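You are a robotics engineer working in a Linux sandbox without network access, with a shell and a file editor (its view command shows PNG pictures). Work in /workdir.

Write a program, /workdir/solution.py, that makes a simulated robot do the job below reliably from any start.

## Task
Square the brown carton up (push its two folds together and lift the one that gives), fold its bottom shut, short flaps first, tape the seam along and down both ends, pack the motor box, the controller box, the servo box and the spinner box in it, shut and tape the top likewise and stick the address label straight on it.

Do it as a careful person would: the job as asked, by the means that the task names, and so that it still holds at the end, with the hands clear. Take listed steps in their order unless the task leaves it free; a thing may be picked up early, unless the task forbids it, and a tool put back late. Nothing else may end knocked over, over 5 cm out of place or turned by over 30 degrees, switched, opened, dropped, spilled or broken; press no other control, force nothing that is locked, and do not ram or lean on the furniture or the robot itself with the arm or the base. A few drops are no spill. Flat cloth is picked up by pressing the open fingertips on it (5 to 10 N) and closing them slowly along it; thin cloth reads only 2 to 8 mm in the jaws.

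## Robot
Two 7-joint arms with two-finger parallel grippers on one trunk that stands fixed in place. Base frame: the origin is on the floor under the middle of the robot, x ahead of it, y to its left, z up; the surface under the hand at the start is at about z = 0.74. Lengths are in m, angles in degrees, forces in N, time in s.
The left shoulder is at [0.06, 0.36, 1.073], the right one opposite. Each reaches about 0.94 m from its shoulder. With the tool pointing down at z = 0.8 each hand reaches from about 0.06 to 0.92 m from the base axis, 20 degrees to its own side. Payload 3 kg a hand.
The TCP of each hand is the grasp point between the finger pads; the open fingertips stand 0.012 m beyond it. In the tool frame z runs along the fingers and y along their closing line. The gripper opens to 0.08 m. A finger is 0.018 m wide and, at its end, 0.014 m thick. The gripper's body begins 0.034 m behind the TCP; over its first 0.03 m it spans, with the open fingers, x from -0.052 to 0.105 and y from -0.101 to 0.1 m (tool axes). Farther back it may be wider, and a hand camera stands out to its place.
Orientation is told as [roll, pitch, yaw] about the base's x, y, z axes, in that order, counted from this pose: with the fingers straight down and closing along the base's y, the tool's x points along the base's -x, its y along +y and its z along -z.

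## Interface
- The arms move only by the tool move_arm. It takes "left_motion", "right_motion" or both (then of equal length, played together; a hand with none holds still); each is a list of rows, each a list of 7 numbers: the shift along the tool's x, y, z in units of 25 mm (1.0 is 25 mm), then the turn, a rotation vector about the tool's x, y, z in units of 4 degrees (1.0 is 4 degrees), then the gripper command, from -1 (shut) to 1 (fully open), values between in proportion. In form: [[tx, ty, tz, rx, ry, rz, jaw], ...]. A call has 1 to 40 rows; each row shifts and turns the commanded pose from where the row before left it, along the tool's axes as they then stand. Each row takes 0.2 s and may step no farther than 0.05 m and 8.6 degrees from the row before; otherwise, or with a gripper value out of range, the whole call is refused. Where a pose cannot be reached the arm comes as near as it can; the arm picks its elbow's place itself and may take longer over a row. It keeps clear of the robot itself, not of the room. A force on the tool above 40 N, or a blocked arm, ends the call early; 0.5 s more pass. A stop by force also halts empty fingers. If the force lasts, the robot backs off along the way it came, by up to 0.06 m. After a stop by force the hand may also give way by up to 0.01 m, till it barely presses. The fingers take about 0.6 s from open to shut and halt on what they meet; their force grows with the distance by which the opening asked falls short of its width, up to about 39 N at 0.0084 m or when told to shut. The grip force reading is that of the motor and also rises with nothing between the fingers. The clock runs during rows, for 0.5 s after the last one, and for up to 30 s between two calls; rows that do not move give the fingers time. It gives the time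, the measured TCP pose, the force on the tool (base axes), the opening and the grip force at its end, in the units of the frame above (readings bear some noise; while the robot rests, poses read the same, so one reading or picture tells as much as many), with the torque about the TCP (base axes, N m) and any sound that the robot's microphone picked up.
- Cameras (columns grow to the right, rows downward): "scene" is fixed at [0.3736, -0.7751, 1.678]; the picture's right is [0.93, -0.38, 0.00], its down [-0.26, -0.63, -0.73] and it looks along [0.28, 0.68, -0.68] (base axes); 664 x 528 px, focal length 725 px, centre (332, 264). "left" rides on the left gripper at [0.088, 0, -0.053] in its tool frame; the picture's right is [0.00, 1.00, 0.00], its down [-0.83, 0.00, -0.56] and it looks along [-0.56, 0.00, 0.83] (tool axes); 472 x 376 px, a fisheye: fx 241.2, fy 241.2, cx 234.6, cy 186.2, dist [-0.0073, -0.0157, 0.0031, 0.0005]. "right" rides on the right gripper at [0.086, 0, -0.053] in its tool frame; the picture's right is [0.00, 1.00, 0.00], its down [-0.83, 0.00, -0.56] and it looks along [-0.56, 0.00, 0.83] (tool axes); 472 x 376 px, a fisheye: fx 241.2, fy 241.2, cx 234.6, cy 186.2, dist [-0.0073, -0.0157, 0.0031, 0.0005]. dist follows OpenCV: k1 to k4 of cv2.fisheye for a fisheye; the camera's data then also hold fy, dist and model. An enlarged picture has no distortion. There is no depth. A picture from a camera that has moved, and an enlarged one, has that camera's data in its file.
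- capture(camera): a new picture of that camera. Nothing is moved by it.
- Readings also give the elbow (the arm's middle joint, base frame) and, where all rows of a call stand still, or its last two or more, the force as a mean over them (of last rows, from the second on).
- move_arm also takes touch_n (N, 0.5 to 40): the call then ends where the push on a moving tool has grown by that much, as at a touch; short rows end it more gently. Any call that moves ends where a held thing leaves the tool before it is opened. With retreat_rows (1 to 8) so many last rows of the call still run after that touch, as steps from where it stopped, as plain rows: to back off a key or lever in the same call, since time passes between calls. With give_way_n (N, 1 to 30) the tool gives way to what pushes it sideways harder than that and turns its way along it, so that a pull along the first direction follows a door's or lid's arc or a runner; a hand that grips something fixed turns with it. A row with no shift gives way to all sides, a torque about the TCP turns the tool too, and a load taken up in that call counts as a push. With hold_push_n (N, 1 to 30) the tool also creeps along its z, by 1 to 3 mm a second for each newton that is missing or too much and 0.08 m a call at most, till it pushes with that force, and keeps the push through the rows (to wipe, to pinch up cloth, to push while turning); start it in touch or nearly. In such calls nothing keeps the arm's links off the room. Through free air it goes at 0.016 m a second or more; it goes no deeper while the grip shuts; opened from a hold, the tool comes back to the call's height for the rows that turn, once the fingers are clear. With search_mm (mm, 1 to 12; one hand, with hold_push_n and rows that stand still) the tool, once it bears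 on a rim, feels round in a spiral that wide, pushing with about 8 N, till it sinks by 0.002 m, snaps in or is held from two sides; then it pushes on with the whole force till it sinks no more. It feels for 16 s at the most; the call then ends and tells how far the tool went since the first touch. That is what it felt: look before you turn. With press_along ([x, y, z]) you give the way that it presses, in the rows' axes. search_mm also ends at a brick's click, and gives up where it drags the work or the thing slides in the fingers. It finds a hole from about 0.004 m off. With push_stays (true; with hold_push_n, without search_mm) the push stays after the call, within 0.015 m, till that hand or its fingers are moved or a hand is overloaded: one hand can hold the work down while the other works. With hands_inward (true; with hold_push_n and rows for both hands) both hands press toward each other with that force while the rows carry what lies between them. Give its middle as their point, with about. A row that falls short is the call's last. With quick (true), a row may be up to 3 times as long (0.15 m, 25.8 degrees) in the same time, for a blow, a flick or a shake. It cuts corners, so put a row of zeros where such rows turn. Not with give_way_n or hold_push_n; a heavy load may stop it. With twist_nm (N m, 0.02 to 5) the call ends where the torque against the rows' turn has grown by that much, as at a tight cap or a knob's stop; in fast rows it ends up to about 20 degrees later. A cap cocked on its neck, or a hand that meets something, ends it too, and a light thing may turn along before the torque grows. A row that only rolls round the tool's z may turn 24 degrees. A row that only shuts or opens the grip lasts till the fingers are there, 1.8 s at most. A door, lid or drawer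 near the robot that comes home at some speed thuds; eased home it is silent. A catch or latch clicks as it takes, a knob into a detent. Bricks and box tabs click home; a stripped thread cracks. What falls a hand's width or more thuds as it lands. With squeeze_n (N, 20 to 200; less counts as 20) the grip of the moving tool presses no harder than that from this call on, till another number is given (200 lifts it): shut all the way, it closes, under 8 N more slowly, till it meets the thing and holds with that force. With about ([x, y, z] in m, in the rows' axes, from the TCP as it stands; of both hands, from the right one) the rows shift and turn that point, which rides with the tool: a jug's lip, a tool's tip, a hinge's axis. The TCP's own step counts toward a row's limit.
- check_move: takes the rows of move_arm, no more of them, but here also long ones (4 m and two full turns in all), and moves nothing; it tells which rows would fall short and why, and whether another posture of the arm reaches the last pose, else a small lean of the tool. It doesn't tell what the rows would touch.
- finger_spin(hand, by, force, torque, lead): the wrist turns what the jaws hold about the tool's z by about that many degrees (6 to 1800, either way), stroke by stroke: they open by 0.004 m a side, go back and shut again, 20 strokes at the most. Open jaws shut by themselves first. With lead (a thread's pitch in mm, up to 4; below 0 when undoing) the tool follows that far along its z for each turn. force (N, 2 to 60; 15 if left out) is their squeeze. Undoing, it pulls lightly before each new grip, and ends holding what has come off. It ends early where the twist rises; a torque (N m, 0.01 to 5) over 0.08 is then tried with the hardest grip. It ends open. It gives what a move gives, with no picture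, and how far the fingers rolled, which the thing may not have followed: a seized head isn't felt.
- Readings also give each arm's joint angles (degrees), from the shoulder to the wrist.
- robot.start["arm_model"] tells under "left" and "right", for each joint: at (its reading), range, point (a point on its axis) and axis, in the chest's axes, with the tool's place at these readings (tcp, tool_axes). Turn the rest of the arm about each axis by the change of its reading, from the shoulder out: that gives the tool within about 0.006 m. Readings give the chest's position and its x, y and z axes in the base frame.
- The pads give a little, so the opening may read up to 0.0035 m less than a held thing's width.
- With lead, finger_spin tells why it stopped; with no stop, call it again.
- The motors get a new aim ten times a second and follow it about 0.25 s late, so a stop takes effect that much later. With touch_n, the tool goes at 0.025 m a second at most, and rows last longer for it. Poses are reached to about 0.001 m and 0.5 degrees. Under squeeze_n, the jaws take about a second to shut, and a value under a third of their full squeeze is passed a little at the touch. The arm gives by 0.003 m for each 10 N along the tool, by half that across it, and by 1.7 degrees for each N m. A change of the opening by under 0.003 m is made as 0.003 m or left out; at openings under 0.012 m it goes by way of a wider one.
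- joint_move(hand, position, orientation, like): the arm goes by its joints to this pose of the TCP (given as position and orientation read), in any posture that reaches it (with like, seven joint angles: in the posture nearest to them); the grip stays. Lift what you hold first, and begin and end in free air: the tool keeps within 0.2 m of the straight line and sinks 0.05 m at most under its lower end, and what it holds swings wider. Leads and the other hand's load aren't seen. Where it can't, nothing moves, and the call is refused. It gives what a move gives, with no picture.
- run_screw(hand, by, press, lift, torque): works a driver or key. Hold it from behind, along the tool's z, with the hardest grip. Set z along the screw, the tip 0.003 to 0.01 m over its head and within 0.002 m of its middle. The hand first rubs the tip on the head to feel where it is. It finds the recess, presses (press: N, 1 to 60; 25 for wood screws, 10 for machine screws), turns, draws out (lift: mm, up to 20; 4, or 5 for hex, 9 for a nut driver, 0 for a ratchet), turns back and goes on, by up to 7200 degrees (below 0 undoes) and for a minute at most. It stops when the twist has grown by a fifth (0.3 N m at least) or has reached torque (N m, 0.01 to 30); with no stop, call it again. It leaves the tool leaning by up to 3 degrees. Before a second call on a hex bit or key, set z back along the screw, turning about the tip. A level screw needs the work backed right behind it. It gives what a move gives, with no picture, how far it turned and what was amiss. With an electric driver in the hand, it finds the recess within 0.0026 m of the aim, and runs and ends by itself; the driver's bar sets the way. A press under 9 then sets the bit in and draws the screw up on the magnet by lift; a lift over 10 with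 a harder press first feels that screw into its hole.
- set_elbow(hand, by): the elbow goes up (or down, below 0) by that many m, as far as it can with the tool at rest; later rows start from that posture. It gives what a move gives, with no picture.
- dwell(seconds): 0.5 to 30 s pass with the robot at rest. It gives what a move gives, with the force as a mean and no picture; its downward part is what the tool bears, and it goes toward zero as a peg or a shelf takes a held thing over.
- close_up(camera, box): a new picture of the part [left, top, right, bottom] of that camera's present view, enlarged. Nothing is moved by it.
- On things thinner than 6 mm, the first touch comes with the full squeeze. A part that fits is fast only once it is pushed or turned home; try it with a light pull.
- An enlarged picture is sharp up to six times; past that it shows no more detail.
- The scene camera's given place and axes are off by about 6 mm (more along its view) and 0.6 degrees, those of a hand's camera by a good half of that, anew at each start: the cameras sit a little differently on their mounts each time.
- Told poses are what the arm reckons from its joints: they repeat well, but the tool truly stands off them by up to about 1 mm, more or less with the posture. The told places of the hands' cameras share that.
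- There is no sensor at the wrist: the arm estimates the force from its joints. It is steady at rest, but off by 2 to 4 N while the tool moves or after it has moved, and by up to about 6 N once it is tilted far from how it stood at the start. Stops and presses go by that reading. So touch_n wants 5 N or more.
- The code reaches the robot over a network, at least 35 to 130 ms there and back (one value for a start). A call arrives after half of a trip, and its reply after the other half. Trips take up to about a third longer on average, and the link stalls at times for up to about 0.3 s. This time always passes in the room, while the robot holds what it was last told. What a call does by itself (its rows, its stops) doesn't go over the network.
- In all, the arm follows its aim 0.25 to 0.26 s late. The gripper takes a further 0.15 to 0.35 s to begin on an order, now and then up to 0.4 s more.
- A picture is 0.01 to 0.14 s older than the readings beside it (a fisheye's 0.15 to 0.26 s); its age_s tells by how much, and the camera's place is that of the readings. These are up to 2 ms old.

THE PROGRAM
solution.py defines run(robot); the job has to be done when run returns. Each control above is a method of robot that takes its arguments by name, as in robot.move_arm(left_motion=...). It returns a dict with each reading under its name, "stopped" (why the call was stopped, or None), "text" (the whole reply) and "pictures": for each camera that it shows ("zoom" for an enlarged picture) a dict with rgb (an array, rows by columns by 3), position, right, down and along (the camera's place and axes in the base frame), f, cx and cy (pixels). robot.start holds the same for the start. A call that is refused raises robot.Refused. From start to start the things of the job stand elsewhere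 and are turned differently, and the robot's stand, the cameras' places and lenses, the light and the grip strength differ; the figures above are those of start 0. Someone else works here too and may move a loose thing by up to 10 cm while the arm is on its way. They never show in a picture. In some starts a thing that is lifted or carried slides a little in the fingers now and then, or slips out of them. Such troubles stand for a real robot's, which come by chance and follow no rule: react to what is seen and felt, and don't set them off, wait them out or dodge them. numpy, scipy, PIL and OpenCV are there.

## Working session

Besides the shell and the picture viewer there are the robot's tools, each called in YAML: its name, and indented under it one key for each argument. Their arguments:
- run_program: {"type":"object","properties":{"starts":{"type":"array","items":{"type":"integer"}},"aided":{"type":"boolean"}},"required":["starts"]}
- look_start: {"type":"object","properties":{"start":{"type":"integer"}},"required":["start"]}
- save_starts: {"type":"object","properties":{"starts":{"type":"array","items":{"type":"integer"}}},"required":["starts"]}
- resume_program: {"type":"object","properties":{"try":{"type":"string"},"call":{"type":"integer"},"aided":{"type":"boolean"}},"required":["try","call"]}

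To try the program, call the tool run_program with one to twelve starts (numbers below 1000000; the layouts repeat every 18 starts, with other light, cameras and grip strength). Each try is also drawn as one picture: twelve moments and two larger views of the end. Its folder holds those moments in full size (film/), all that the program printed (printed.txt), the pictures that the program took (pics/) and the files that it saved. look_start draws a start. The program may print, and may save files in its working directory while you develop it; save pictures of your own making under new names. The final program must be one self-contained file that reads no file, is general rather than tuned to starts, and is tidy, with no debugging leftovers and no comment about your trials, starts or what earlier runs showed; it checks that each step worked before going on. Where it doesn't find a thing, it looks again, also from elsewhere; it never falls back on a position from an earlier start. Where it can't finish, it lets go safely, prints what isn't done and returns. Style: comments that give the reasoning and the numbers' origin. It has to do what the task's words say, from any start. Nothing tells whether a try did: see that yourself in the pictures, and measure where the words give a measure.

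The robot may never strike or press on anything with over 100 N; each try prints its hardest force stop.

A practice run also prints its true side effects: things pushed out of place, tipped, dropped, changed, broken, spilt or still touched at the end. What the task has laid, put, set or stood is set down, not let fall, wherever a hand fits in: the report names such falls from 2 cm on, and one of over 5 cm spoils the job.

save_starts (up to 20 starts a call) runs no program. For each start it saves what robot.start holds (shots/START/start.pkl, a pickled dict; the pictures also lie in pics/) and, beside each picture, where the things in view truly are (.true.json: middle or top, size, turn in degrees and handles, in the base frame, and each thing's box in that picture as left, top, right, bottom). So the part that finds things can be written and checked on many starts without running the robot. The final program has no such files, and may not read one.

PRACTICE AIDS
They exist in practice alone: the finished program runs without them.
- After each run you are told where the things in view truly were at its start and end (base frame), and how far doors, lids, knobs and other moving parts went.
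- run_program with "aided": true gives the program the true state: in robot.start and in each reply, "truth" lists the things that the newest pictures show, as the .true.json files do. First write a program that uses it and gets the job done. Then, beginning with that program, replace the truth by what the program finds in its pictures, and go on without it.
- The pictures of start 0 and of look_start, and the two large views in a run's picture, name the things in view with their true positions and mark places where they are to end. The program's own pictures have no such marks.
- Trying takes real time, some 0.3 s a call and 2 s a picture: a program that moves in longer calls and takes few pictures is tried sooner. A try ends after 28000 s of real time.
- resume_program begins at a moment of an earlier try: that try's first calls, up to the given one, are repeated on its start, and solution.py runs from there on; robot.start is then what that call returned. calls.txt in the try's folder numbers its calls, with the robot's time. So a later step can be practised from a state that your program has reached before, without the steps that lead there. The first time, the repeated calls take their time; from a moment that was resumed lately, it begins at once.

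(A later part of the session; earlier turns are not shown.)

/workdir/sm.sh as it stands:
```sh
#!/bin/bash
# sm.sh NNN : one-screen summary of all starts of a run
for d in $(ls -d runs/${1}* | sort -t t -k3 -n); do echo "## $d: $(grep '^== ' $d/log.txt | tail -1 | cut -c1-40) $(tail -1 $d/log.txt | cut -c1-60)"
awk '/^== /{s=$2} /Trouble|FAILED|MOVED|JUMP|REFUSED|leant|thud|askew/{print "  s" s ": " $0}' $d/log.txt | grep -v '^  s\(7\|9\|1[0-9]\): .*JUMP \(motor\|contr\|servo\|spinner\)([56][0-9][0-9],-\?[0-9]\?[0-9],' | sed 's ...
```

run_program:
  starts: [64,65,66,67,68,69,70,71,72,73]
  aided: true

```text
start 64: the program ran to its end; ended at 1912 s after 1405 calls; force stops 0; side effects: parcel label is still touched; picture: runs/108_start64/film.png
truly, at the start (base frame, m): motor box middle [0.611, 0.221, 0.759], turned -107.0 degrees; brown carton inside top [0.636, 0.031, 0.818], turned -176.0 degrees; controller box middle [0.6, 0.334, 0.752], turned 40.0 degrees; servo box middle [0.8, 0.154, 0.755], turned -154.0 degrees; spinner box middle [0.782, 0.277, 0.76], turned 1.0 degrees; address label middle [0.86, 0.275, 0.815], turned -88.0 degrees; brown carton back top flap middle [0.496, -0.108, 0.751], turned to 0.0 degrees (shut 90.0, open 0.0); brown carton front top flap middle [0.645, -0.097, 0.742], turned to 0.0 degrees (shut 90.0, open 0.0); red tape gun middle [0.629, -0.302, 0.769], turned -2.0 degrees; brown carton right top flap middle [0.46, -0.107, 0.744], turned to -0.0 degrees (shut 90.0, open 0.0); brown carton left top flap middle [0.68, -0.091, 0.748], turned to 0.0 degrees (shut 90.0, open 0.0); brown carton back wall middle [0.49, -0.022, 0.751], turned to 178.0 degrees (shut 90.0, open 0.0); brown carton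 right wall middle [0.454, -0.025, 0.744], turned to 2.0 degrees (shut 90.0, open 0.0); brown carton left wall middle [0.674, -0.009, 0.748], turned to 2.0 degrees (shut 90.0, open 0.0); brown carton back bottom flap middle [0.483, 0.064, 0.751], turned to 0.0 degrees (shut 90.0, open 0.0); brown carton right bottom flap middle [0.449, 0.058, 0.744], turned to -0.0 degrees (shut 90.0, open 0.0)
truly, at the end (base frame, m): brown carton middle [0.607, -0.073, 0.79], turned 177.0 degrees; address label middle [0.426, 0.33, 1.054], turned 180.0 degrees; red tape gun middle [0.63, -0.301, 0.769], turned -1.0 degrees; brown carton back top flap middle [0.608, 0.043, 0.838], turned to 90.5 degrees (shut 90.0, open 0.0); brown carton front top flap middle [0.609, -0.035, 0.838], turned to 90.6 degrees (shut 90.0, open 0.0); brown carton back wall middle [0.61, 0.081, 0.79], turned to 91.7 degrees (shut 90.0, open 0.0); brown carton right top flap middle [0.535, 0.009, 0.829], turned to 97.9 degrees (shut 90.0, open 0.0); brown carton right wall middle [0.497, 0.01, 0.79], turned to 88.3 degrees (shut 90.0, open 0.0)
truly, parts that move: brown carton back top flap turns from 90 (shut) to 0 (open) degrees: 0 at the start, -138 to 90.6 on the way, 90.5 at the end; brown carton front top flap turns from 90 (shut) to 0 (open) degrees: 0 at the start, -137.5 to 90.7 on the way, 90.6 at the end; brown carton right top flap turns from 90 (shut) to 0 (open) degrees: -0 at the start, -0 to 169.3 on the way, 97.9 at the end; brown carton left top flap turns from 90 (shut) to 0 (open) degrees: 0 at the start, 0 to 172 on the way, 100 at the end; brown carton back wall turns from 90 (shut) to 0 (open) degrees: 178 at the start, 45 to 178 on the way, 91.7 at the end; brown carton right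 wall turns from 90 (shut) to 0 (open) degrees: 2 at the start, 2 to 135 on the way, 88.3 at the end; brown carton left wall turns from 90 (shut) to 0 (open) degrees: 2 at the start, 2 to 135 on the way, 88.3 at the end; brown carton back bottom flap turns from 90 (shut) to 0 (open) degrees: 0 at the start, -0.3 to 90.7 on the way, 90 at the end

start 65: the program ran to its end; ended at 1161 s after 757 calls; force stops 2, the hardest at 40 N; side effects: none; picture: runs/108_start65/film.png
truly, at the start (base frame, m): motor box middle [0.53, 0.236, 0.759], turned 115.0 degrees; brown carton inside top [0.578, 0.082, 0.818], turned -173.0 degrees; controller box middle [0.528, 0.364, 0.752], turned -59.0 degrees; servo box middle [0.559, 0.461, 0.755], turned 148.0 degrees; spinner box middle [0.732, 0.277, 0.76], turned 156.0 degrees; address label middle [0.864, 0.28, 0.815], turned -86.0 degrees; brown carton front top flap middle [0.594, -0.045, 0.742], turned to 0.0 degrees (shut 90.0, open 0.0); brown carton back top flap middle [0.446, -0.065, 0.751], turned to 0.0 degrees (shut 90.0, open 0.0); brown carton left top flap middle [0.629, -0.037, 0.748], turned to 0.0 degrees (shut 90.0, open 0.0); brown carton back wall middle [0.434, 0.021, 0.751], turned to 178.0 degrees (shut 90.0, open 0.0); brown carton left wall middle [0.618, 0.045, 0.748], turned to 2.0 degrees (shut 90.0, open 0.0); brown carton right top flap middle [0.41, -0.066, 0.744], turned to -0.0 degrees (shut 90.0, open 0.0); brown carton front bottom flap middle [0.572, 0.126, 0.742], turned to 0.0 degrees (shut 90.0, open 0.0); brown carton left bottom flap middle [0.607, 0.127, 0.748], turned to 0.0 degrees (shut 90.0, open 0.0); brown carton back bottom flap middle [0.423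, 0.106, 0.751], turned to 0.0 degrees (shut 90.0, open 0.0); brown carton right bottom flap middle [0.389, 0.098, 0.744], turned to -0.0 degrees (shut 90.0, open 0.0)
truly, at the end (base frame, m): brown carton middle [0.612, -0.071, 0.79], turned -179.0 degrees; motor box middle [0.609, 0.038, 0.763], turned 1.0 degrees; controller box middle [0.61, 0.033, 0.794], turned 1.0 degrees; servo box middle [0.611, -0.044, 0.759], turned -89.0 degrees; spinner box middle [0.611, -0.043, 0.794], turned -89.0 degrees; address label middle [0.609, 0.047, 0.84], turned -90.0 degrees; brown carton back top flap middle [0.606, 0.045, 0.838], turned to 90.5 degrees (shut 90.0, open 0.0); red tape gun middle [0.679, -0.389, 0.769], turned 4.0 degrees; brown carton back wall middle [0.605, 0.083, 0.79], turned to 91.9 degrees (shut 90.0, open 0.0); brown carton front top flap middle [0.612, -0.033, 0.838], turned to 90.6 degrees (shut 90.0, open 0.0); brown carton right top flap middle [0.535, 0.006, 0.829], turned to 98.0 degrees (shut 90.0, open 0.0)
truly, parts that move: brown carton front top flap turns from 90 (shut) to 0 (open) degrees: 0 at the start, -137.4 to 90.7 on the way, 90.6 at the end; brown carton back top flap turns from 90 (shut) to 0 (open) degrees: 0 at the start, -138.8 to 90.6 on the way, 90.5 at the end; brown carton left top flap turns from 90 (shut) to 0 (open) degrees: 0 at the start, 0 to 172 on the way, 100.1 at the end; brown carton back wall turns from 90 (shut) to 0 (open) degrees: 178 at the start, 45 to 178 on the way, 91.9 at the end; brown carton left wall turns from 90 (shut) to 0 (open) degrees: 2 at the start, 2 to 135 on the way, 88.1 at the end; brown carton right top flap turns from 90 (shut) to 0 (open) degrees: -0 at the start, -0 to 169.5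 on the way, 98 at the end; brown carton front bottom flap turns from 90 (shut) to 0 (open) degrees: 0 at the start, 0 to 90.8 on the way, 90.1 at the end; brown carton left bottom flap turns from 90 (shut) to 0 (open) degrees: 0 at the start, 0 to 172 on the way, 96.5 at the end

start 66: the program ran to its end; ended at 1116 s after 731 calls; force stops 0; side effects: none; picture: runs/108_start66/film.png
truly, at the start (base frame, m): brown carton middle [0.555, -0.025, 0.742], turned -111.0 degrees; motor box middle [0.578, 0.208, 0.759], turned -134.0 degrees; brown carton inside top [0.516, -0.01, 0.818], turned -111.0 degrees; controller box middle [0.512, 0.376, 0.752], turned 104.0 degrees; servo box middle [0.688, 0.221, 0.755], turned 179.0 degrees; spinner box middle [0.673, 0.346, 0.76], turned -2.0 degrees; address label middle [0.896, 0.254, 0.815], turned -74.0 degrees; brown carton back top flap middle [0.584, -0.196, 0.751], turned to 0.0 degrees (shut 90.0, open 0.0); brown carton front top flap middle [0.636, -0.055, 0.742], turned to 0.0 degrees (shut 90.0, open 0.0); brown carton back wall middle [0.503, -0.166, 0.751], turned to 178.0 degrees (shut 90.0, open 0.0); brown carton left top flap middle [0.645, -0.021, 0.748], turned to 0.0 degrees (shut 90.0, open 0.0); brown carton right top flap middle [0.568, -0.227, 0.744], turned to -0.0 degrees (shut 90.0, open 0.0); brown carton left wall middle [0.568, 0.008, 0.748], turned to 2.0 degrees (shut 90.0, open 0.0); brown carton right wall middle [0.49, -0.199, 0.744], turned to 2.0 degrees (shut 90.0, open 0.0); leaflet middle [0.876, -0.058, 0.873], turned -71.0 degrees; brown carton back bottom flap middle [0.422, -0.135, 0.751], turned to 0.0 degrees (shut 90.0, open 0.0)
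truly, at the end (base frame, m): brown carton middle [0.586, -0.099, 0.79], turned 174.0 degrees; motor box middle [0.596, 0.009, 0.763], turned -6.0 degrees; controller box middle [0.596, 0.004, 0.794], turned 174.0 degrees; servo box middle [0.588, -0.073, 0.759], turned -96.0 degrees; spinner box middle [0.588, -0.07, 0.794], turned 83.0 degrees; address label middle [0.599, 0.016, 0.84], turned -97.0 degrees; red tape gun middle [0.617, -0.371, 0.769], turned 1.0 degrees; brown carton front top flap middle [0.59, -0.061, 0.838], turned to 90.7 degrees (shut 90.0, open 0.0); brown carton right top flap middle [0.52, -0.014, 0.829], turned to 97.4 degrees (shut 90.0, open 0.0); brown carton back top flap middle [0.597, 0.016, 0.838], turned to 90.6 degrees (shut 90.0, open 0.0); brown carton back wall middle [0.601, 0.054, 0.79], turned to 90.8 degrees (shut 90.0, open 0.0); brown carton right wall middle [0.482, -0.011, 0.79], turned to 89.2 degrees (shut 90.0, open 0.0)
truly, parts that move: brown carton back top flap turns from 90 (shut) to 0 (open) degrees: 0 at the start, -137.9 to 90.7 on the way, 90.6 at the end; brown carton front top flap turns from 90 (shut) to 0 (open) degrees: 0 at the start, -137.2 to 90.9 on the way, 90.7 at the end; brown carton back wall turns from 90 (shut) to 0 (open) degrees: 178 at the start, 45 to 178 on the way, 90.8 at the end; brown carton left top flap turns from 90 (shut) to 0 (open) degrees: 0 at the start, 0 to 172 on the way, 99.9 at the end; brown carton right top flap turns from 90 (shut) to 0 (open) degrees: -0 at the start, -0 to 168 on the way, 97.4 at the end; brown carton left wall turns from 90 (shut) to 0 (open) degrees: 2 at the start, 2 to 135 on the way, 89.2 at the end; brown carton right wall turns from 90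 (shut) to 0 (open) degrees: 2 at the start, 2 to 135 on the way, 89.2 at the end; brown carton back bottom flap turns from 90 (shut) to 0 (open) degrees: 0 at the start, -0.3 to 90.9 on the way, 90 at the end

start 67: the program ran to its end; ended at 1435 s after 935 calls; force stops 1, the hardest at 40 N; side effects: none; picture: runs/108_start67/film.png
truly, at the start (base frame, m): brown carton middle [0.707, -0.029, 0.742], turned -98.0 degrees; motor box middle [0.718, 0.164, 0.759], turned -77.0 degrees; brown carton inside top [0.666, -0.023, 0.818], turned -98.0 degrees; controller box middle [0.767, 0.252, 0.752], turned 82.0 degrees; servo box middle [0.524, 0.128, 0.755], turned -22.0 degrees; spinner box middle [0.565, 0.222, 0.76], turned 37.0 degrees; address label middle [0.919, 0.304, 0.815], turned -96.0 degrees; brown carton back bottom flap middle [0.6, -0.165, 0.751], turned to 0.0 degrees (shut 90.0, open 0.0); brown carton back wall middle [0.686, -0.177, 0.751], turned to 178.0 degrees (shut 90.0, open 0.0); brown carton back top flap middle [0.771, -0.19, 0.751], turned to 0.0 degrees (shut 90.0, open 0.0); brown carton front bottom flap middle [0.622, -0.016, 0.742], turned to 0.0 degrees (shut 90.0, open 0.0); brown carton left bottom flap middle [0.631, 0.018, 0.748], turned to 0.0 degrees (shut 90.0, open 0.0); red tape gun middle [0.722, -0.396, 0.769], turned -11.0 degrees; brown carton left wall middle [0.712, 0.006, 0.748], turned to 2.0 degrees (shut 90.0, open 0.0); brown carton front top flap middle [0.793, -0.041, 0.742], turned to 0.0 degrees (shut 90.0, open 0.0); brown carton left top flap middle [0.794, -0.006, 0.748], turned to 0.0 degrees (shut 90.0, open 0.0)
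truly, at the end (base frame, m): brown carton middle [0.61, -0.098, 0.79], turned 177.0 degrees; motor box middle [0.613, 0.008, 0.762], turned -3.0 degrees; controller box middle [0.615, 0.006, 0.793], turned 178.0 degrees; servo box middle [0.611, -0.071, 0.758], turned 87.0 degrees; spinner box middle [0.611, -0.067, 0.793], turned -4.0 degrees; address label middle [0.618, 0.02, 0.84], turned -93.0 degrees; brown carton front top flap middle [0.612, -0.06, 0.838], turned to 90.4 degrees (shut 90.0, open 0.0); brown carton right top flap middle [0.538, -0.016, 0.829], turned to 97.3 degrees (shut 90.0, open 0.0); brown carton back top flap middle [0.611, 0.018, 0.838], turned to 90.5 degrees (shut 90.0, open 0.0); brown carton back wall middle [0.613, 0.056, 0.79], turned to 92.0 degrees (shut 90.0, open 0.0); brown carton right wall middle [0.5, -0.015, 0.79], turned to 88.0 degrees (shut 90.0, open 0.0)
truly, parts that move: brown carton back bottom flap turns from 90 (shut) to 0 (open) degrees: 0 at the start, -0.2 to 90.7 on the way, 90 at the end; brown carton back wall turns from 90 (shut) to 0 (open) degrees: 178 at the start, 45 to 178 on the way, 92 at the end; brown carton back top flap turns from 90 (shut) to 0 (open) degrees: 0 at the start, -137.5 to 90.6 on the way, 90.5 at the end; brown carton front bottom flap turns from 90 (shut) to 0 (open) degrees: 0 at the start, 0 to 90.7 on the way, 90 at the end; brown carton left bottom flap turns from 90 (shut) to 0 (open) degrees: 0 at the start, 0 to 171.9 on the way, 95.8 at the end; brown carton left wall turns from 90 (shut) to 0 (open) degrees: 2 at the start, 2 to 135 on the way, 88 at the end; brown carton front top flap turns from 90 (shut) to 0 (open) degrees: 0 at the start, -140.2 to 90.6 on the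 way, 90.4 at the end; brown carton left top flap turns from 90 (shut) to 0 (open) degrees: 0 at the start, 0 to 172 on the way, 99.9 at the end

start 68: the program ran to its end; ended at 1082 s after 681 calls; force stops 0; side effects: none; picture: runs/108_start68/film.png
truly, at the start (base frame, m): brown carton middle [0.672, 0.077, 0.742], turned -86.0 degrees; motor box middle [0.55, 0.272, 0.759], turned 37.0 degrees; brown carton inside top [0.63, 0.074, 0.818], turned -86.0 degrees; controller box middle [0.723, 0.495, 0.752], turned 178.0 degrees; servo box middle [0.719, 0.271, 0.755], turned -77.0 degrees; spinner box middle [0.611, 0.389, 0.76], turned 150.0 degrees; address label middle [0.822, 0.368, 0.815], turned -100.0 degrees; brown carton back bottom flap middle [0.596, -0.078, 0.751], turned to 0.0 degrees (shut 90.0, open 0.0); brown carton front bottom flap middle [0.586, 0.071, 0.742], turned to 0.0 degrees (shut 90.0, open 0.0); brown carton left bottom flap middle [0.587, 0.106, 0.748], turned to 0.0 degrees (shut 90.0, open 0.0); brown carton back wall middle [0.682, -0.072, 0.751], turned to 178.0 degrees (shut 90.0, open 0.0)
truly, at the end (base frame, m): brown carton middle [0.583, -0.066, 0.79], turned 178.0 degrees; motor box middle [0.588, 0.042, 0.763], turned 178.0 degrees; controller box middle [0.588, 0.037, 0.794], turned 178.0 degrees; servo box middle [0.584, -0.04, 0.759], turned 88.0 degrees; spinner box middle [0.585, -0.04, 0.794], turned -92.0 degrees; address label middle [0.588, 0.053, 0.84], turned -93.0 degrees; brown carton back top flap middle [0.586, 0.049, 0.838], turned to 90.6 degrees (shut 90.0, open 0.0); brown carton back wall middle [0.588, 0.087, 0.79], turned to 91.0 degrees (shut 90.0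, open 0.0); brown carton right top flap middle [0.512, 0.014, 0.83], turned to 96.9 degrees (shut 90.0, open 0.0); brown carton front top flap middle [0.585, -0.028, 0.838], turned to 90.6 degrees (shut 90.0, open 0.0); brown carton right wall middle [0.474, 0.015, 0.79], turned to 89.0 degrees (shut 90.0, open 0.0)
truly, parts that move: brown carton back bottom flap turns from 90 (shut) to 0 (open) degrees: 0 at the start, -0.3 to 90.9 on the way, 90 at the end; brown carton front bottom flap turns from 90 (shut) to 0 (open) degrees: 0 at the start, 0 to 90.8 on the way, 90.1 at the end; brown carton left bottom flap turns from 90 (shut) to 0 (open) degrees: 0 at the start, 0 to 169.1 on the way, 94.4 at the end; brown carton back wall turns from 90 (shut) to 0 (open) degrees: 178 at the start, 45 to 178 on the way, 91 at the end; brown carton back top flap turns from 90 (shut) to 0 (open) degrees: 0 at the start, -137.7 to 90.7 on the way, 90.6 at the end; brown carton left wall turns from 90 (shut) to 0 (open) degrees: 2 at the start, 2 to 135 on the way, 89 at the end; brown carton left top flap turns from 90 (shut) to 0 (open) degrees: 0 at the start, 0 to 172 on the way, 100 at the end; brown carton front top flap turns from 90 (shut) to 0 (open) degrees: 0 at the start, -140.1 to 90.8 on the way, 90.6 at the end

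start 69: the program ran to its end; ended at 1383 s after 888 calls; force stops 0; side effects: none; picture: runs/108_start69/film.png
truly, at the start (base frame, m): brown carton middle [0.557, -0.014, 0.742], turned -97.0 degrees; motor box middle [0.553, 0.176, 0.759], turned 133.0 degrees; brown carton inside top [0.515, -0.009, 0.818], turned -97.0 degrees; controller box middle [0.615, 0.366, 0.752], turned 172.0 degrees; servo box middle [0.74, 0.17, 0.755], turned 126.0 degrees; spinner box middle [0.753, 0.278, 0.76], turned 90.0 degrees; address label middle [0.868, 0.314, 0.815], turned -92.0 degrees; brown carton back top flap middle [0.624, -0.174, 0.751], turned to 0.0 degrees (shut 90.0, open 0.0); brown carton right top flap middle [0.615, -0.208, 0.744], turned to -0.0 degrees (shut 90.0, open 0.0); brown carton back wall middle [0.538, -0.163, 0.751], turned to 178.0 degrees (shut 90.0, open 0.0); brown carton front top flap middle [0.643, -0.025, 0.742], turned to 0.0 degrees (shut 90.0, open 0.0); brown carton right wall middle [0.534, -0.198, 0.744], turned to 2.0 degrees (shut 90.0, open 0.0); brown carton left top flap middle [0.643, 0.01, 0.748], turned to 0.0 degrees (shut 90.0, open 0.0); brown carton left wall middle [0.561, 0.021, 0.748], turned to 2.0 degrees (shut 90.0, open 0.0); brown carton left bottom flap middle [0.48, 0.031, 0.748], turned to 0.0 degrees (shut 90.0, open 0.0); brown carton back bottom flap middle [0.452, -0.152, 0.751], turned to 0.0 degrees (shut 90.0, open 0.0)
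truly, at the end (base frame, m): brown carton middle [0.586, -0.1, 0.79], turned 172.0 degrees; motor box middle [0.602, 0.007, 0.763], turned -8.0 degrees; controller box middle [0.602, 0.001, 0.794], turned 173.0 degrees; servo box middle [0.591, -0.075, 0.759], turned 82.0 degrees; spinner box middle [0.591, -0.071, 0.794], turned -8.0 degrees; address label middle [0.868, 0.314, 0.815], turned -92.0 degrees; brown carton front top flap middle [0.589, -0.078, 0.869], turned to 36.4 degrees (shut 90.0, open 0.0); red tape gun middle [0.641, -0.414, 0.769], turned 35.0 degrees; brown carton back top flap middle [0.604, 0.029, 0.869], turned to 36.3 degrees (shut 90.0, open 0.0); brown carton right top flap middle [0.523, -0.013, 0.829], turned to 98.3 degrees (shut 90.0, open 0.0); brown carton back wall middle [0.607, 0.052, 0.79], turned to 90.5 degrees (shut 90.0, open 0.0); brown carton right wall middle [0.486, -0.008, 0.79], turned to 89.5 degrees (shut 90.0, open 0.0)
truly, parts that move: brown carton back top flap turns from 90 (shut) to 0 (open) degrees: 0 at the start, -136.6 to 90.8 on the way, 36.3 at the end; brown carton right top flap turns from 90 (shut) to 0 (open) degrees: -0 at the start, -0 to 168.6 on the way, 98.3 at the end; brown carton back wall turns from 90 (shut) to 0 (open) degrees: 178 at the start, 45 to 178 on the way, 90.5 at the end; brown carton front top flap turns from 90 (shut) to 0 (open) degrees: 0 at the start, -136.5 to 90.9 on the way, 36.4 at the end; brown carton right wall turns from 90 (shut) to 0 (open) degrees: 2 at the start, 2 to 135 on the way, 89.5 at the end; brown carton left top flap turns from 90 (shut) to 0 (open) degrees: 0 at the start, 0 to 171.3 on the way, 99.6 at the end; brown carton left wall turns from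 90 (shut) to 0 (open) degrees: 2 at the start, 2 to 135 on the way, 89.5 at the end; brown carton left bottom flap turns from 90 (shut) to 0 (open) degrees: 0 at the start, 0 to 172 on the way, 97.1 at the end

start 70: the program ran to its end; ended at 1239 s after 774 calls; force stops 0; side effects: none; picture: runs/108_start70/film.png
truly, at the start (base frame, m): brown carton middle [0.699, -0.028, 0.742], turned -81.0 degrees; motor box middle [0.685, 0.173, 0.759], turned -168.0 degrees; brown carton inside top [0.658, -0.035, 0.818], turned -81.0 degrees; controller box middle [0.633, 0.344, 0.752], turned -90.0 degrees; servo box middle [0.787, 0.209, 0.755], turned -105.0 degrees; spinner box middle [0.863, 0.403, 0.76], turned 163.0 degrees; address label middle [0.934, 0.238, 0.815], turned -65.0 degrees; brown carton back bottom flap middle [0.639, -0.19, 0.751], turned to 0.0 degrees (shut 90.0, open 0.0); brown carton back wall middle [0.724, -0.176, 0.751], turned to 178.0 degrees (shut 90.0, open 0.0); brown carton right bottom flap middle [0.648, -0.224, 0.744], turned to -0.0 degrees (shut 90.0, open 0.0); brown carton front bottom flap middle [0.614, -0.042, 0.742], turned to 0.0 degrees (shut 90.0, open 0.0); brown carton right wall middle [0.73, -0.211, 0.744], turned to 2.0 degrees (shut 90.0, open 0.0); brown carton left bottom flap middle [0.612, -0.007, 0.748], turned to 0.0 degrees (shut 90.0, open 0.0); brown carton left wall middle [0.694, 0.007, 0.748], turned to 2.0 degrees (shut 90.0, open 0.0); brown carton back top flap middle [0.809, -0.162, 0.751], turned to 0.0 degrees (shut 90.0, open 0.0); brown carton right top flap middle [0.811, -0.197, 0.744], turned to -0.0 degrees (shut 90.0, open 0.0)
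truly, at the end (base frame, m): brown carton middle [0.607, -0.108, 0.79], turned 174.0 degrees; motor box middle [0.616, -0.003, 0.762], turned -6.0 degrees; controller box middle [0.616, -0.005, 0.793], turned -6.0 degrees; servo box middle [0.607, -0.082, 0.758], turned 84.0 degrees; spinner box middle [0.607, -0.081, 0.793], turned -5.0 degrees; address label middle [0.618, 0.008, 0.84], turned -96.0 degrees; brown carton front top flap middle [0.611, -0.07, 0.838], turned to 90.5 degrees (shut 90.0, open 0.0); brown carton right top flap middle [0.539, -0.023, 0.829], turned to 97.6 degrees (shut 90.0, open 0.0); brown carton right wall middle [0.502, -0.02, 0.79], turned to 88.6 degrees (shut 90.0, open 0.0); brown carton back top flap middle [0.615, 0.007, 0.838], turned to 90.5 degrees (shut 90.0, open 0.0)
truly, parts that move: brown carton back bottom flap turns from 90 (shut) to 0 (open) degrees: 0 at the start, -0.3 to 90.8 on the way, 90 at the end; brown carton back wall turns from 90 (shut) to 0 (open) degrees: 178 at the start, 45 to 178 on the way, 91.4 at the end; brown carton right bottom flap turns from 90 (shut) to 0 (open) degrees: -0 at the start, -0 to 172 on the way, 96.3 at the end; brown carton front bottom flap turns from 90 (shut) to 0 (open) degrees: 0 at the start, 0 to 90.7 on the way, 90 at the end; brown carton right wall turns from 90 (shut) to 0 (open) degrees: 2 at the start, 2 to 135 on the way, 88.6 at the end; brown carton left bottom flap turns from 90 (shut) to 0 (open) degrees: 0 at the start, 0 to 169.9 on the way, 94.7 at the end; brown carton left wall turns from 90 (shut) to 0 (open) degrees: 2 at the start, 2 to 135 on the way, 88.6 at the end; brown carton back top flap turns from 90 (shut) to 0 (open) degrees: 0 at the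 start, -137.7 to 90.7 on the way, 90.5 at the end

start 71: the program ran to its end; ended at 1229 s after 807 calls; force stops 0; side effects: none; picture: runs/108_start71/film.png
truly, at the start (base frame, m): brown carton middle [0.593, 0.048, 0.742], turned -72.0 degrees; motor box middle [0.538, 0.244, 0.759], turned -178.0 degrees; brown carton inside top [0.553, 0.035, 0.818], turned -72.0 degrees; controller box middle [0.748, 0.262, 0.752], turned 102.0 degrees; servo box middle [0.483, 0.365, 0.755], turned 113.0 degrees; spinner box middle [0.701, 0.409, 0.76], turned 132.0 degrees; address label middle [0.87, 0.296, 0.815], turned -60.0 degrees; brown carton front bottom flap middle [0.511, 0.021, 0.742], turned to 0.0 degrees (shut 90.0, open 0.0); brown carton left bottom flap middle [0.503, 0.055, 0.748], turned to 0.0 degrees (shut 90.0, open 0.0); brown carton back bottom flap middle [0.558, -0.121, 0.751], turned to 0.0 degrees (shut 90.0, open 0.0); brown carton left wall middle [0.582, 0.081, 0.748], turned to 2.0 degrees (shut 90.0, open 0.0); brown carton back wall middle [0.64, -0.094, 0.751], turned to 178.0 degrees (shut 90.0, open 0.0); brown carton left top flap middle [0.66, 0.107, 0.748], turned to 0.0 degrees (shut 90.0, open 0.0); brown carton front top flap middle [0.675, 0.075, 0.742], turned to 0.0 degrees (shut 90.0, open 0.0); brown carton back top flap middle [0.722, -0.067, 0.751], turned to 0.0 degrees (shut 90.0, open 0.0)
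truly, at the end (base frame, m): brown carton middle [0.583, -0.075, 0.79], turned 178.0 degrees; motor box middle [0.584, 0.03, 0.763], turned -3.0 degrees; controller box middle [0.584, 0.029, 0.794], turned 178.0 degrees; servo box middle [0.582, -0.049, 0.759], turned -92.0 degrees; spinner box middle [0.583, -0.049, 0.794], turned 179.0 degrees; address label middle [0.586, 0.04, 0.84], turned -92.0 degrees; brown carton back top flap middle [0.583, 0.041, 0.838], turned to 90.6 degrees (shut 90.0, open 0.0); brown carton front top flap middle [0.584, -0.037, 0.838], turned to 90.6 degrees (shut 90.0, open 0.0); brown carton back wall middle [0.584, 0.079, 0.79], turned to 91.6 degrees (shut 90.0, open 0.0); red tape gun middle [0.693, -0.347, 0.769], turned -5.0 degrees; brown carton right top flap middle [0.509, 0.005, 0.829], turned to 98.0 degrees (shut 90.0, open 0.0); brown carton right wall middle [0.472, 0.006, 0.79], turned to 88.4 degrees (shut 90.0, open 0.0)
truly, parts that move: brown carton front bottom flap turns from 90 (shut) to 0 (open) degrees: 0 at the start, 0 to 90.8 on the way, 90.1 at the end; brown carton left bottom flap turns from 90 (shut) to 0 (open) degrees: 0 at the start, 0 to 171.3 on the way, 95.6 at the end; brown carton back bottom flap turns from 90 (shut) to 0 (open) degrees: 0 at the start, -0.1 to 90.8 on the way, 90 at the end; brown carton left wall turns from 90 (shut) to 0 (open) degrees: 2 at the start, 2 to 135 on the way, 88.4 at the end; brown carton back wall turns from 90 (shut) to 0 (open) degrees: 178 at the start, 45 to 178 on the way, 91.6 at the end; brown carton left top flap turns from 90 (shut) to 0 (open) degrees: 0 at the start, 0 to 172 on the way, 99.9 at the end; brown carton front top flap turns from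 90 (shut) to 0 (open) degrees: 0 at the start, -138.6 to 90.7 on the way, 90.6 at the end; brown carton back top flap turns from 90 (shut) to 0 (open) degrees: 0 at the start, -137.6 to 90.7 on the way, 90.6 at the end

start 72: the program ran to its end; ended at 1404 s after 899 calls; force stops 0; side effects: none; picture: runs/108_start72/film.png
truly, at the start (base frame, m): brown carton middle [0.661, -0.049, 0.742], turned 121.0 degrees; motor box middle [0.622, 0.332, 0.759], turned -71.0 degrees; brown carton inside top [0.697, -0.027, 0.818], turned 121.0 degrees; controller box middle [0.751, 0.358, 0.752], turned 114.0 degrees; servo box middle [0.784, 0.177, 0.755], turned 156.0 degrees; spinner box middle [0.814, 0.092, 0.76], turned 107.0 degrees; address label middle [0.888, 0.305, 0.815], turned -100.0 degrees; brown carton left top flap middle [0.608, -0.122, 0.748], turned to 0.0 degrees (shut 90.0, open 0.0); brown carton front top flap middle [0.587, -0.094, 0.742], turned to 0.0 degrees (shut 90.0, open 0.0); brown carton back top flap middle [0.509, 0.034, 0.751], turned to 0.0 degrees (shut 90.0, open 0.0); brown carton right wall middle [0.565, 0.109, 0.744], turned to 2.0 degrees (shut 90.0, open 0.0); brown carton left wall middle [0.679, -0.079, 0.748], turned to 2.0 degrees (shut 90.0, open 0.0); brown carton back bottom flap middle [0.657, 0.124, 0.751], turned to 0.0 degrees (shut 90.0, open 0.0); brown carton back wall middle [0.583, 0.079, 0.751], turned to 178.0 degrees (shut 90.0, open 0.0); brown carton right top flap middle [0.494, 0.067, 0.744], turned to -0.0 degrees (shut 90.0, open 0.0); red tape gun middle [0.62, -0.384, 0.769], turned -1.0 degrees
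truly, at the end (base frame, m): brown carton middle [0.606, -0.063, 0.79], turned -179.0 degrees; motor box middle [0.602, 0.045, 0.763], turned 2.0 degrees; controller box middle [0.603, 0.041, 0.794], turned -179.0 degrees; servo box middle [0.604, -0.037, 0.759], turned 91.0 degrees; spinner box middle [0.605, -0.038, 0.794], turned -179.0 degrees; address label middle [0.603, 0.055, 0.84], turned -89.0 degrees; red tape gun middle [0.62, -0.384, 0.769], turned -1.0 degrees; brown carton back top flap middle [0.601, 0.053, 0.838], turned to 90.6 degrees (shut 90.0, open 0.0); brown carton back wall middle [0.6, 0.091, 0.79], turned to 91.1 degrees (shut 90.0, open 0.0); brown carton right top flap middle [0.529, 0.013, 0.83], turned to 96.7 degrees (shut 90.0, open 0.0); brown carton front top flap middle [0.605, -0.024, 0.838], turned to 90.7 degrees (shut 90.0, open 0.0); brown carton right wall middle [0.491, 0.012, 0.79], turned to 88.9 degrees (shut 90.0, open 0.0)
truly, parts that move: brown carton left top flap turns from 90 (shut) to 0 (open) degrees: 0 at the start, 0 to 172 on the way, 100.1 at the end; brown carton front top flap turns from 90 (shut) to 0 (open) degrees: 0 at the start, -139.1 to 90.8 on the way, 90.7 at the end; brown carton back top flap turns from 90 (shut) to 0 (open) degrees: 0 at the start, -136.5 to 90.7 on the way, 90.6 at the end; brown carton right wall turns from 90 (shut) to 0 (open) degrees: 2 at the start, 2 to 91.9 on the way, 88.9 at the end; brown carton left wall turns from 90 (shut) to 0 (open) degrees: 2 at the start, 2 to 135 on the way, 88.9 at the end; brown carton back bottom flap turns from 90 (shut) to 0 (open) degrees: 0 at the start, 0 to 90.9 on the way, 90 at the end; brown carton back wall turns from 90 (shut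) to 0 (open) degrees: 178 at the start, 45 to 178 on the way, 91.1 at the end; brown carton right top flap turns from 90 (shut) to 0 (open) degrees: -0 at the start, -0 to 166.9 on the way, 96.7 at the end

start 73: the program ran to its end; ended at 1290 s after 838 calls; force stops 0; side effects: none; picture: runs/108_start73/film.png
truly, at the start (base frame, m): motor box middle [0.493, 0.244, 0.759], turned 53.0 degrees; brown carton inside top [0.479, 0.038, 0.818], turned 142.0 degrees; controller box middle [0.606, 0.381, 0.752], turned -117.0 degrees; servo box middle [0.683, 0.104, 0.755], turned 122.0 degrees; spinner box middle [0.748, 0.284, 0.76], turned 115.0 degrees; address label middle [0.867, 0.296, 0.815], turned -59.0 degrees; brown carton left wall middle [0.481, -0.017, 0.748], turned to 2.0 degrees (shut 90.0, open 0.0); brown carton left top flap middle [0.43, -0.082, 0.748], turned to 0.0 degrees (shut 90.0, open 0.0); brown carton front top flap middle [0.4, -0.063, 0.742], turned to 0.0 degrees (shut 90.0, open 0.0); brown carton left bottom flap middle [0.532, 0.048, 0.748], turned to 0.0 degrees (shut 90.0, open 0.0); brown carton front bottom flap middle [0.507, 0.073, 0.742], turned to 0.0 degrees (shut 90.0, open 0.0); brown carton back bottom flap middle [0.389, 0.165, 0.751], turned to 0.0 degrees (shut 90.0, open 0.0); brown carton right bottom flap middle [0.359, 0.184, 0.744], turned to -0.0 degrees (shut 90.0, open 0.0); brown carton back wall middle [0.336, 0.097, 0.751], turned to 178.0 degrees (shut 90.0, open 0.0); brown carton back top flap middle [0.282, 0.029, 0.751], turned to 0.0 degrees (shut 90.0, open 0.0); brown carton right wall middle [0.308, 0.119, 0.744], turned to 2.0 degrees (shut 90.0, open 0.0)
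truly, at the end (base frame, m): brown carton middle [0.604, -0.074, 0.79], turned -179.0 degrees; motor box middle [0.602, 0.034, 0.763], turned -178.0 degrees; controller box middle [0.602, 0.029, 0.794], turned 1.0 degrees; servo box middle [0.605, -0.049, 0.759], turned 91.0 degrees; spinner box middle [0.603, -0.045, 0.794], turned 1.0 degrees; address label middle [0.603, 0.043, 0.84], turned -88.0 degrees; red tape gun middle [0.625, -0.437, 0.769], turned -11.0 degrees; brown carton back top flap middle [0.597, 0.041, 0.838], turned to 90.5 degrees (shut 90.0, open 0.0); brown carton front top flap middle [0.603, -0.036, 0.838], turned to 90.5 degrees (shut 90.0, open 0.0); brown carton back wall middle [0.597, 0.079, 0.79], turned to 91.6 degrees (shut 90.0, open 0.0); brown carton right top flap middle [0.526, 0.002, 0.829], turned to 98.3 degrees (shut 90.0, open 0.0)
truly, parts that move: brown carton left wall turns from 90 (shut) to 0 (open) degrees: 2 at the start, 2 to 135 on the way, 88.4 at the end; brown carton left top flap turns from 90 (shut) to 0 (open) degrees: 0 at the start, 0 to 172 on the way, 100 at the end; brown carton front top flap turns from 90 (shut) to 0 (open) degrees: 0 at the start, -137.9 to 90.7 on the way, 90.5 at the end; brown carton left bottom flap turns from 90 (shut) to 0 (open) degrees: 0 at the start, 0 to 172 on the way, 96.4 at the end; brown carton front bottom flap turns from 90 (shut) to 0 (open) degrees: 0 at the start, 0 to 90.8 on the way, 90 at the end; brown carton back bottom flap turns from 90 (shut) to 0 (open) degrees: 0 at the start, -0.2 to 90.8 on the way, 90 at the end; brown carton right bottom flap turns from 90 (shut) to 0 (open) degrees: -0 at the start, -0 to 170.9 on the way, 95.2 at the end; brown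 carton back wall turns from 90 (shut) to 0 (open) degrees: 178 at the start, 45 to 178 on the way, 91.6 at the end
```

```bash
cd /workdir && N=10 ./sm.sh 108 2>&1 | cut -c1-260 | head -80
```

```text
## runs/108_start64: == 18 stick the label on (after call 784 END 1405 1912.5 real 1566
  s4: Trouble: the motor box has not followed the hand.
  s6: [312]m R 594,-318,968 F-1,-1,0 w0 STOP  11 (right hand): the held thing left the tool|  JUMP gun(601,-329,769,y-11,t0)
  s6: Trouble:  11 (right hand): the held thing left the tool
  s6: [333]m R 564,-340,878 F-0,0,-0 w0 STOP  6 (right hand): the held thing left the tool|  JUMP gun(595,-360,769,y-8,t0)
  s6: Trouble:  6 (right hand): the held thing left the tool
  s10: [518]d  |  JUMP controller(589,259,752,y39,t0)
  s10: MOVED? left yellow
  s10: Trouble: the controller box has been moved.
  s12: MOVED? left red
  s12: Trouble: the spinner box has been moved.
## runs/108_start65: == 20 take the hands clear (after call 7 END 757 1160.8 real 2427
  s4: Trouble:  5 (left hand): the force on the tool passed its limit at 40 N (the readings are from after the stop)
  s4: Trouble:  6 (left hand): the force on the tool passed its limit at 40 N (the readings are from after the stop)
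## runs/108_start66: == 20 take the hands clear (after call 7 END 731 1116.1 real 866
  s4: Trouble: what the hand slides has jammed.
## runs/108_start67: == 20 take the hands clear (after call 9 END 935 1435.2 real 2971
  s1: Trouble: the left elbow would meet the wall.
  s2: Trouble: the left elbow would meet the wall.
  s4: Trouble: what the hand slides has jammed.
  s4: Trouble:  5 (left hand): the force on the tool passed its limit at 40 N (the readings are from after the stop)
  s11: [607]m L 435,166,866 F0,-1,1 w45 STOP  6 (left hand): the held thing left the tool|  JUMP servo(448,158,755,y-12,t0)
  s11: Trouble:  6 (left hand): the held thing left the tool
  s16: [745]m R 684,-409,987 F2,0,0 w0 STOP  11 (right hand): the held thing left the tool|  JUMP gun(700,-473,787,y-9,t82)
  s16: Trouble:  11 (right hand): the held thing left the tool
  s16: [746]d  |  JUMP gun(697,-497,786,y-17,t90)
## runs/108_start68: == 20 take the hands clear (after call 6 END 681 1082.3 real 836
## runs/108_start69: == 16 tape the top (after call 609, t=98 END 888 1382.9 real 988
  s1: Trouble: the left elbow would meet the wall.
  s11: Trouble: the servo box has not followed the hand.
  s16: Trouble: the arms have no postures for their next stroke.
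  s16: FAILED Trouble('10 attempts have failed') 
## runs/108_start70: == 20 take the hands clear (after call 7 END 774 1239.2 real 934
  s1: Trouble: the left elbow would meet the wall.
  s2: Trouble: the left elbow would meet the wall.
  s18: Trouble: the label is not on the carton.
## runs/108_start71: == 20 take the hands clear (after call 8 END 807 1229.1 real 950
  s10: [405]j L 740,190,942 F0,1,-1 w31 STOP stopped (left hand): the held thing left the tool|  controller(753,167,752,y-179,t0)
  s10: Trouble: stopped (left hand): the held thing left the tool
  s11: [485]m L 488,351,857 F1,-0,1 w56 STOP  5 (left hand): the held thing left the tool|  JUMP servo(502,332,755,y110,t0)
  s11: Trouble:  5 (left hand): the held thing left the tool
  s12: [555]m L 705,411,879 F-0,2,1 w25 STOP  6 (left hand): the held thing left the tool|  JUMP spinner(713,410,760,y130,t0)
  s12: Trouble:  6 (left hand): the held thing left the tool
## runs/108_start72: == 20 take the hands clear (after call 8 END 899 1404.1 real 1029
  s4: [218]m L 793,172,785 F-0,1,1 w34  |  JUMP servo(826,266,755,y155,t0)
  s4: Trouble: the left hand feels nothing where it should press.
  s4: MOVED? left blue
  s4: Trouble: the servo box has been moved.
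  s12: Trouble: the left arm has no posture for its next stroke.
  s16: [713]m R 585,-400,870 F-2,3,-0 w0 STOP  6 (right hand): the held thing left the tool|  JUMP gun(603,-405,769,y0,t0)
  s16: Trouble:  6 (right hand): the held thing left the tool
## runs/108_start73: == 20 take the hands clear (after call 8 END 838 1289.7 real 1927
  s9: MOVED? left green
  s9: Trouble: the motor box has been moved.
  s11: [497]m L 639,254,856 F-0,-2,-2 w45 STOP  5 (left hand): the held thing left the tool|  JUMP servo(633,265,755,y126,t0)
  s11: Trouble:  5 (left hand): the held thing left the tool
  s16: [629]m R 583,-449,863 F-2,-1,-0 w0 STOP  5 (right hand): the held thing left the tool|  JUMP gun(610,-471,769,y-2,t0)
  s16: Trouble:  5 (right hand): the held thing left the tool
  s18: Trouble: the label is not on the carton.
```

```bash
cd /workdir && wc src/*.py && cat lg.sh sm.sh && ls runs | tail -15
```

```text
   146    711   5040 src/1_geometry.py
   412   2612  20854 src/2_arms.py
   249   1564  12747 src/3_sight.py
   607   4348  34062 src/4_eyes.py
   290   2419  15552 src/5_strokes.py
   974   5592  50911 src/6_job.py
    90    448   5232 src/dev.py
  2768  17694 144398 total
#!/bin/bash
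# lg.sh RUN : terse log
grep -v '^  \[[0-9]*\][jdm].*| [a-z=0-9 -]*$' $(ls -d runs/$1* | tail -1)/log.txt | grep -v '^  \[[0-9]*\]j\|^carton\|changed by as much' | sed 's/; the commanded pose[^|]*//; s/ q[-0-9,]* / /' | cut -c1-${W:-130}
#!/bin/bash
# sm.sh NNN : one-screen summary of all starts of a run
for d in $(ls -d runs/${1}* | sort -t t -k3 -n); do echo "## $d: $(grep '^== ' $d/log.txt | tail -1 | cut -c1-40) $(tail -1 $d/log.txt | cut -c1-60)"
awk '/^== /{s=$2} /Trouble|FAILED|MOVED|JUMP|REFUSED|leant|thud|askew/{print "  s" s ": " $0}' $d/log.txt | grep -v '^  s\(7\|9\|1[0-9]\): .*JUMP \(motor\|contr\|servo\|spinner\)([56][0-9][0-9],-\?[0-9]\?[0-9],' | sed 's/; the commanded pose[^|]*//; s/ q[-0-9,]* / /; s/stopped in row//' | cut -c1-${W:-150} | awk '!seen[$0]++' | head -${N:-6}; done
105_start61
105_start62
105_start63
106_start54
107_start54
108_start64
108_start65
108_start66
108_start67
108_start68
108_start69
108_start70
108_start71
108_start72
108_start73
```

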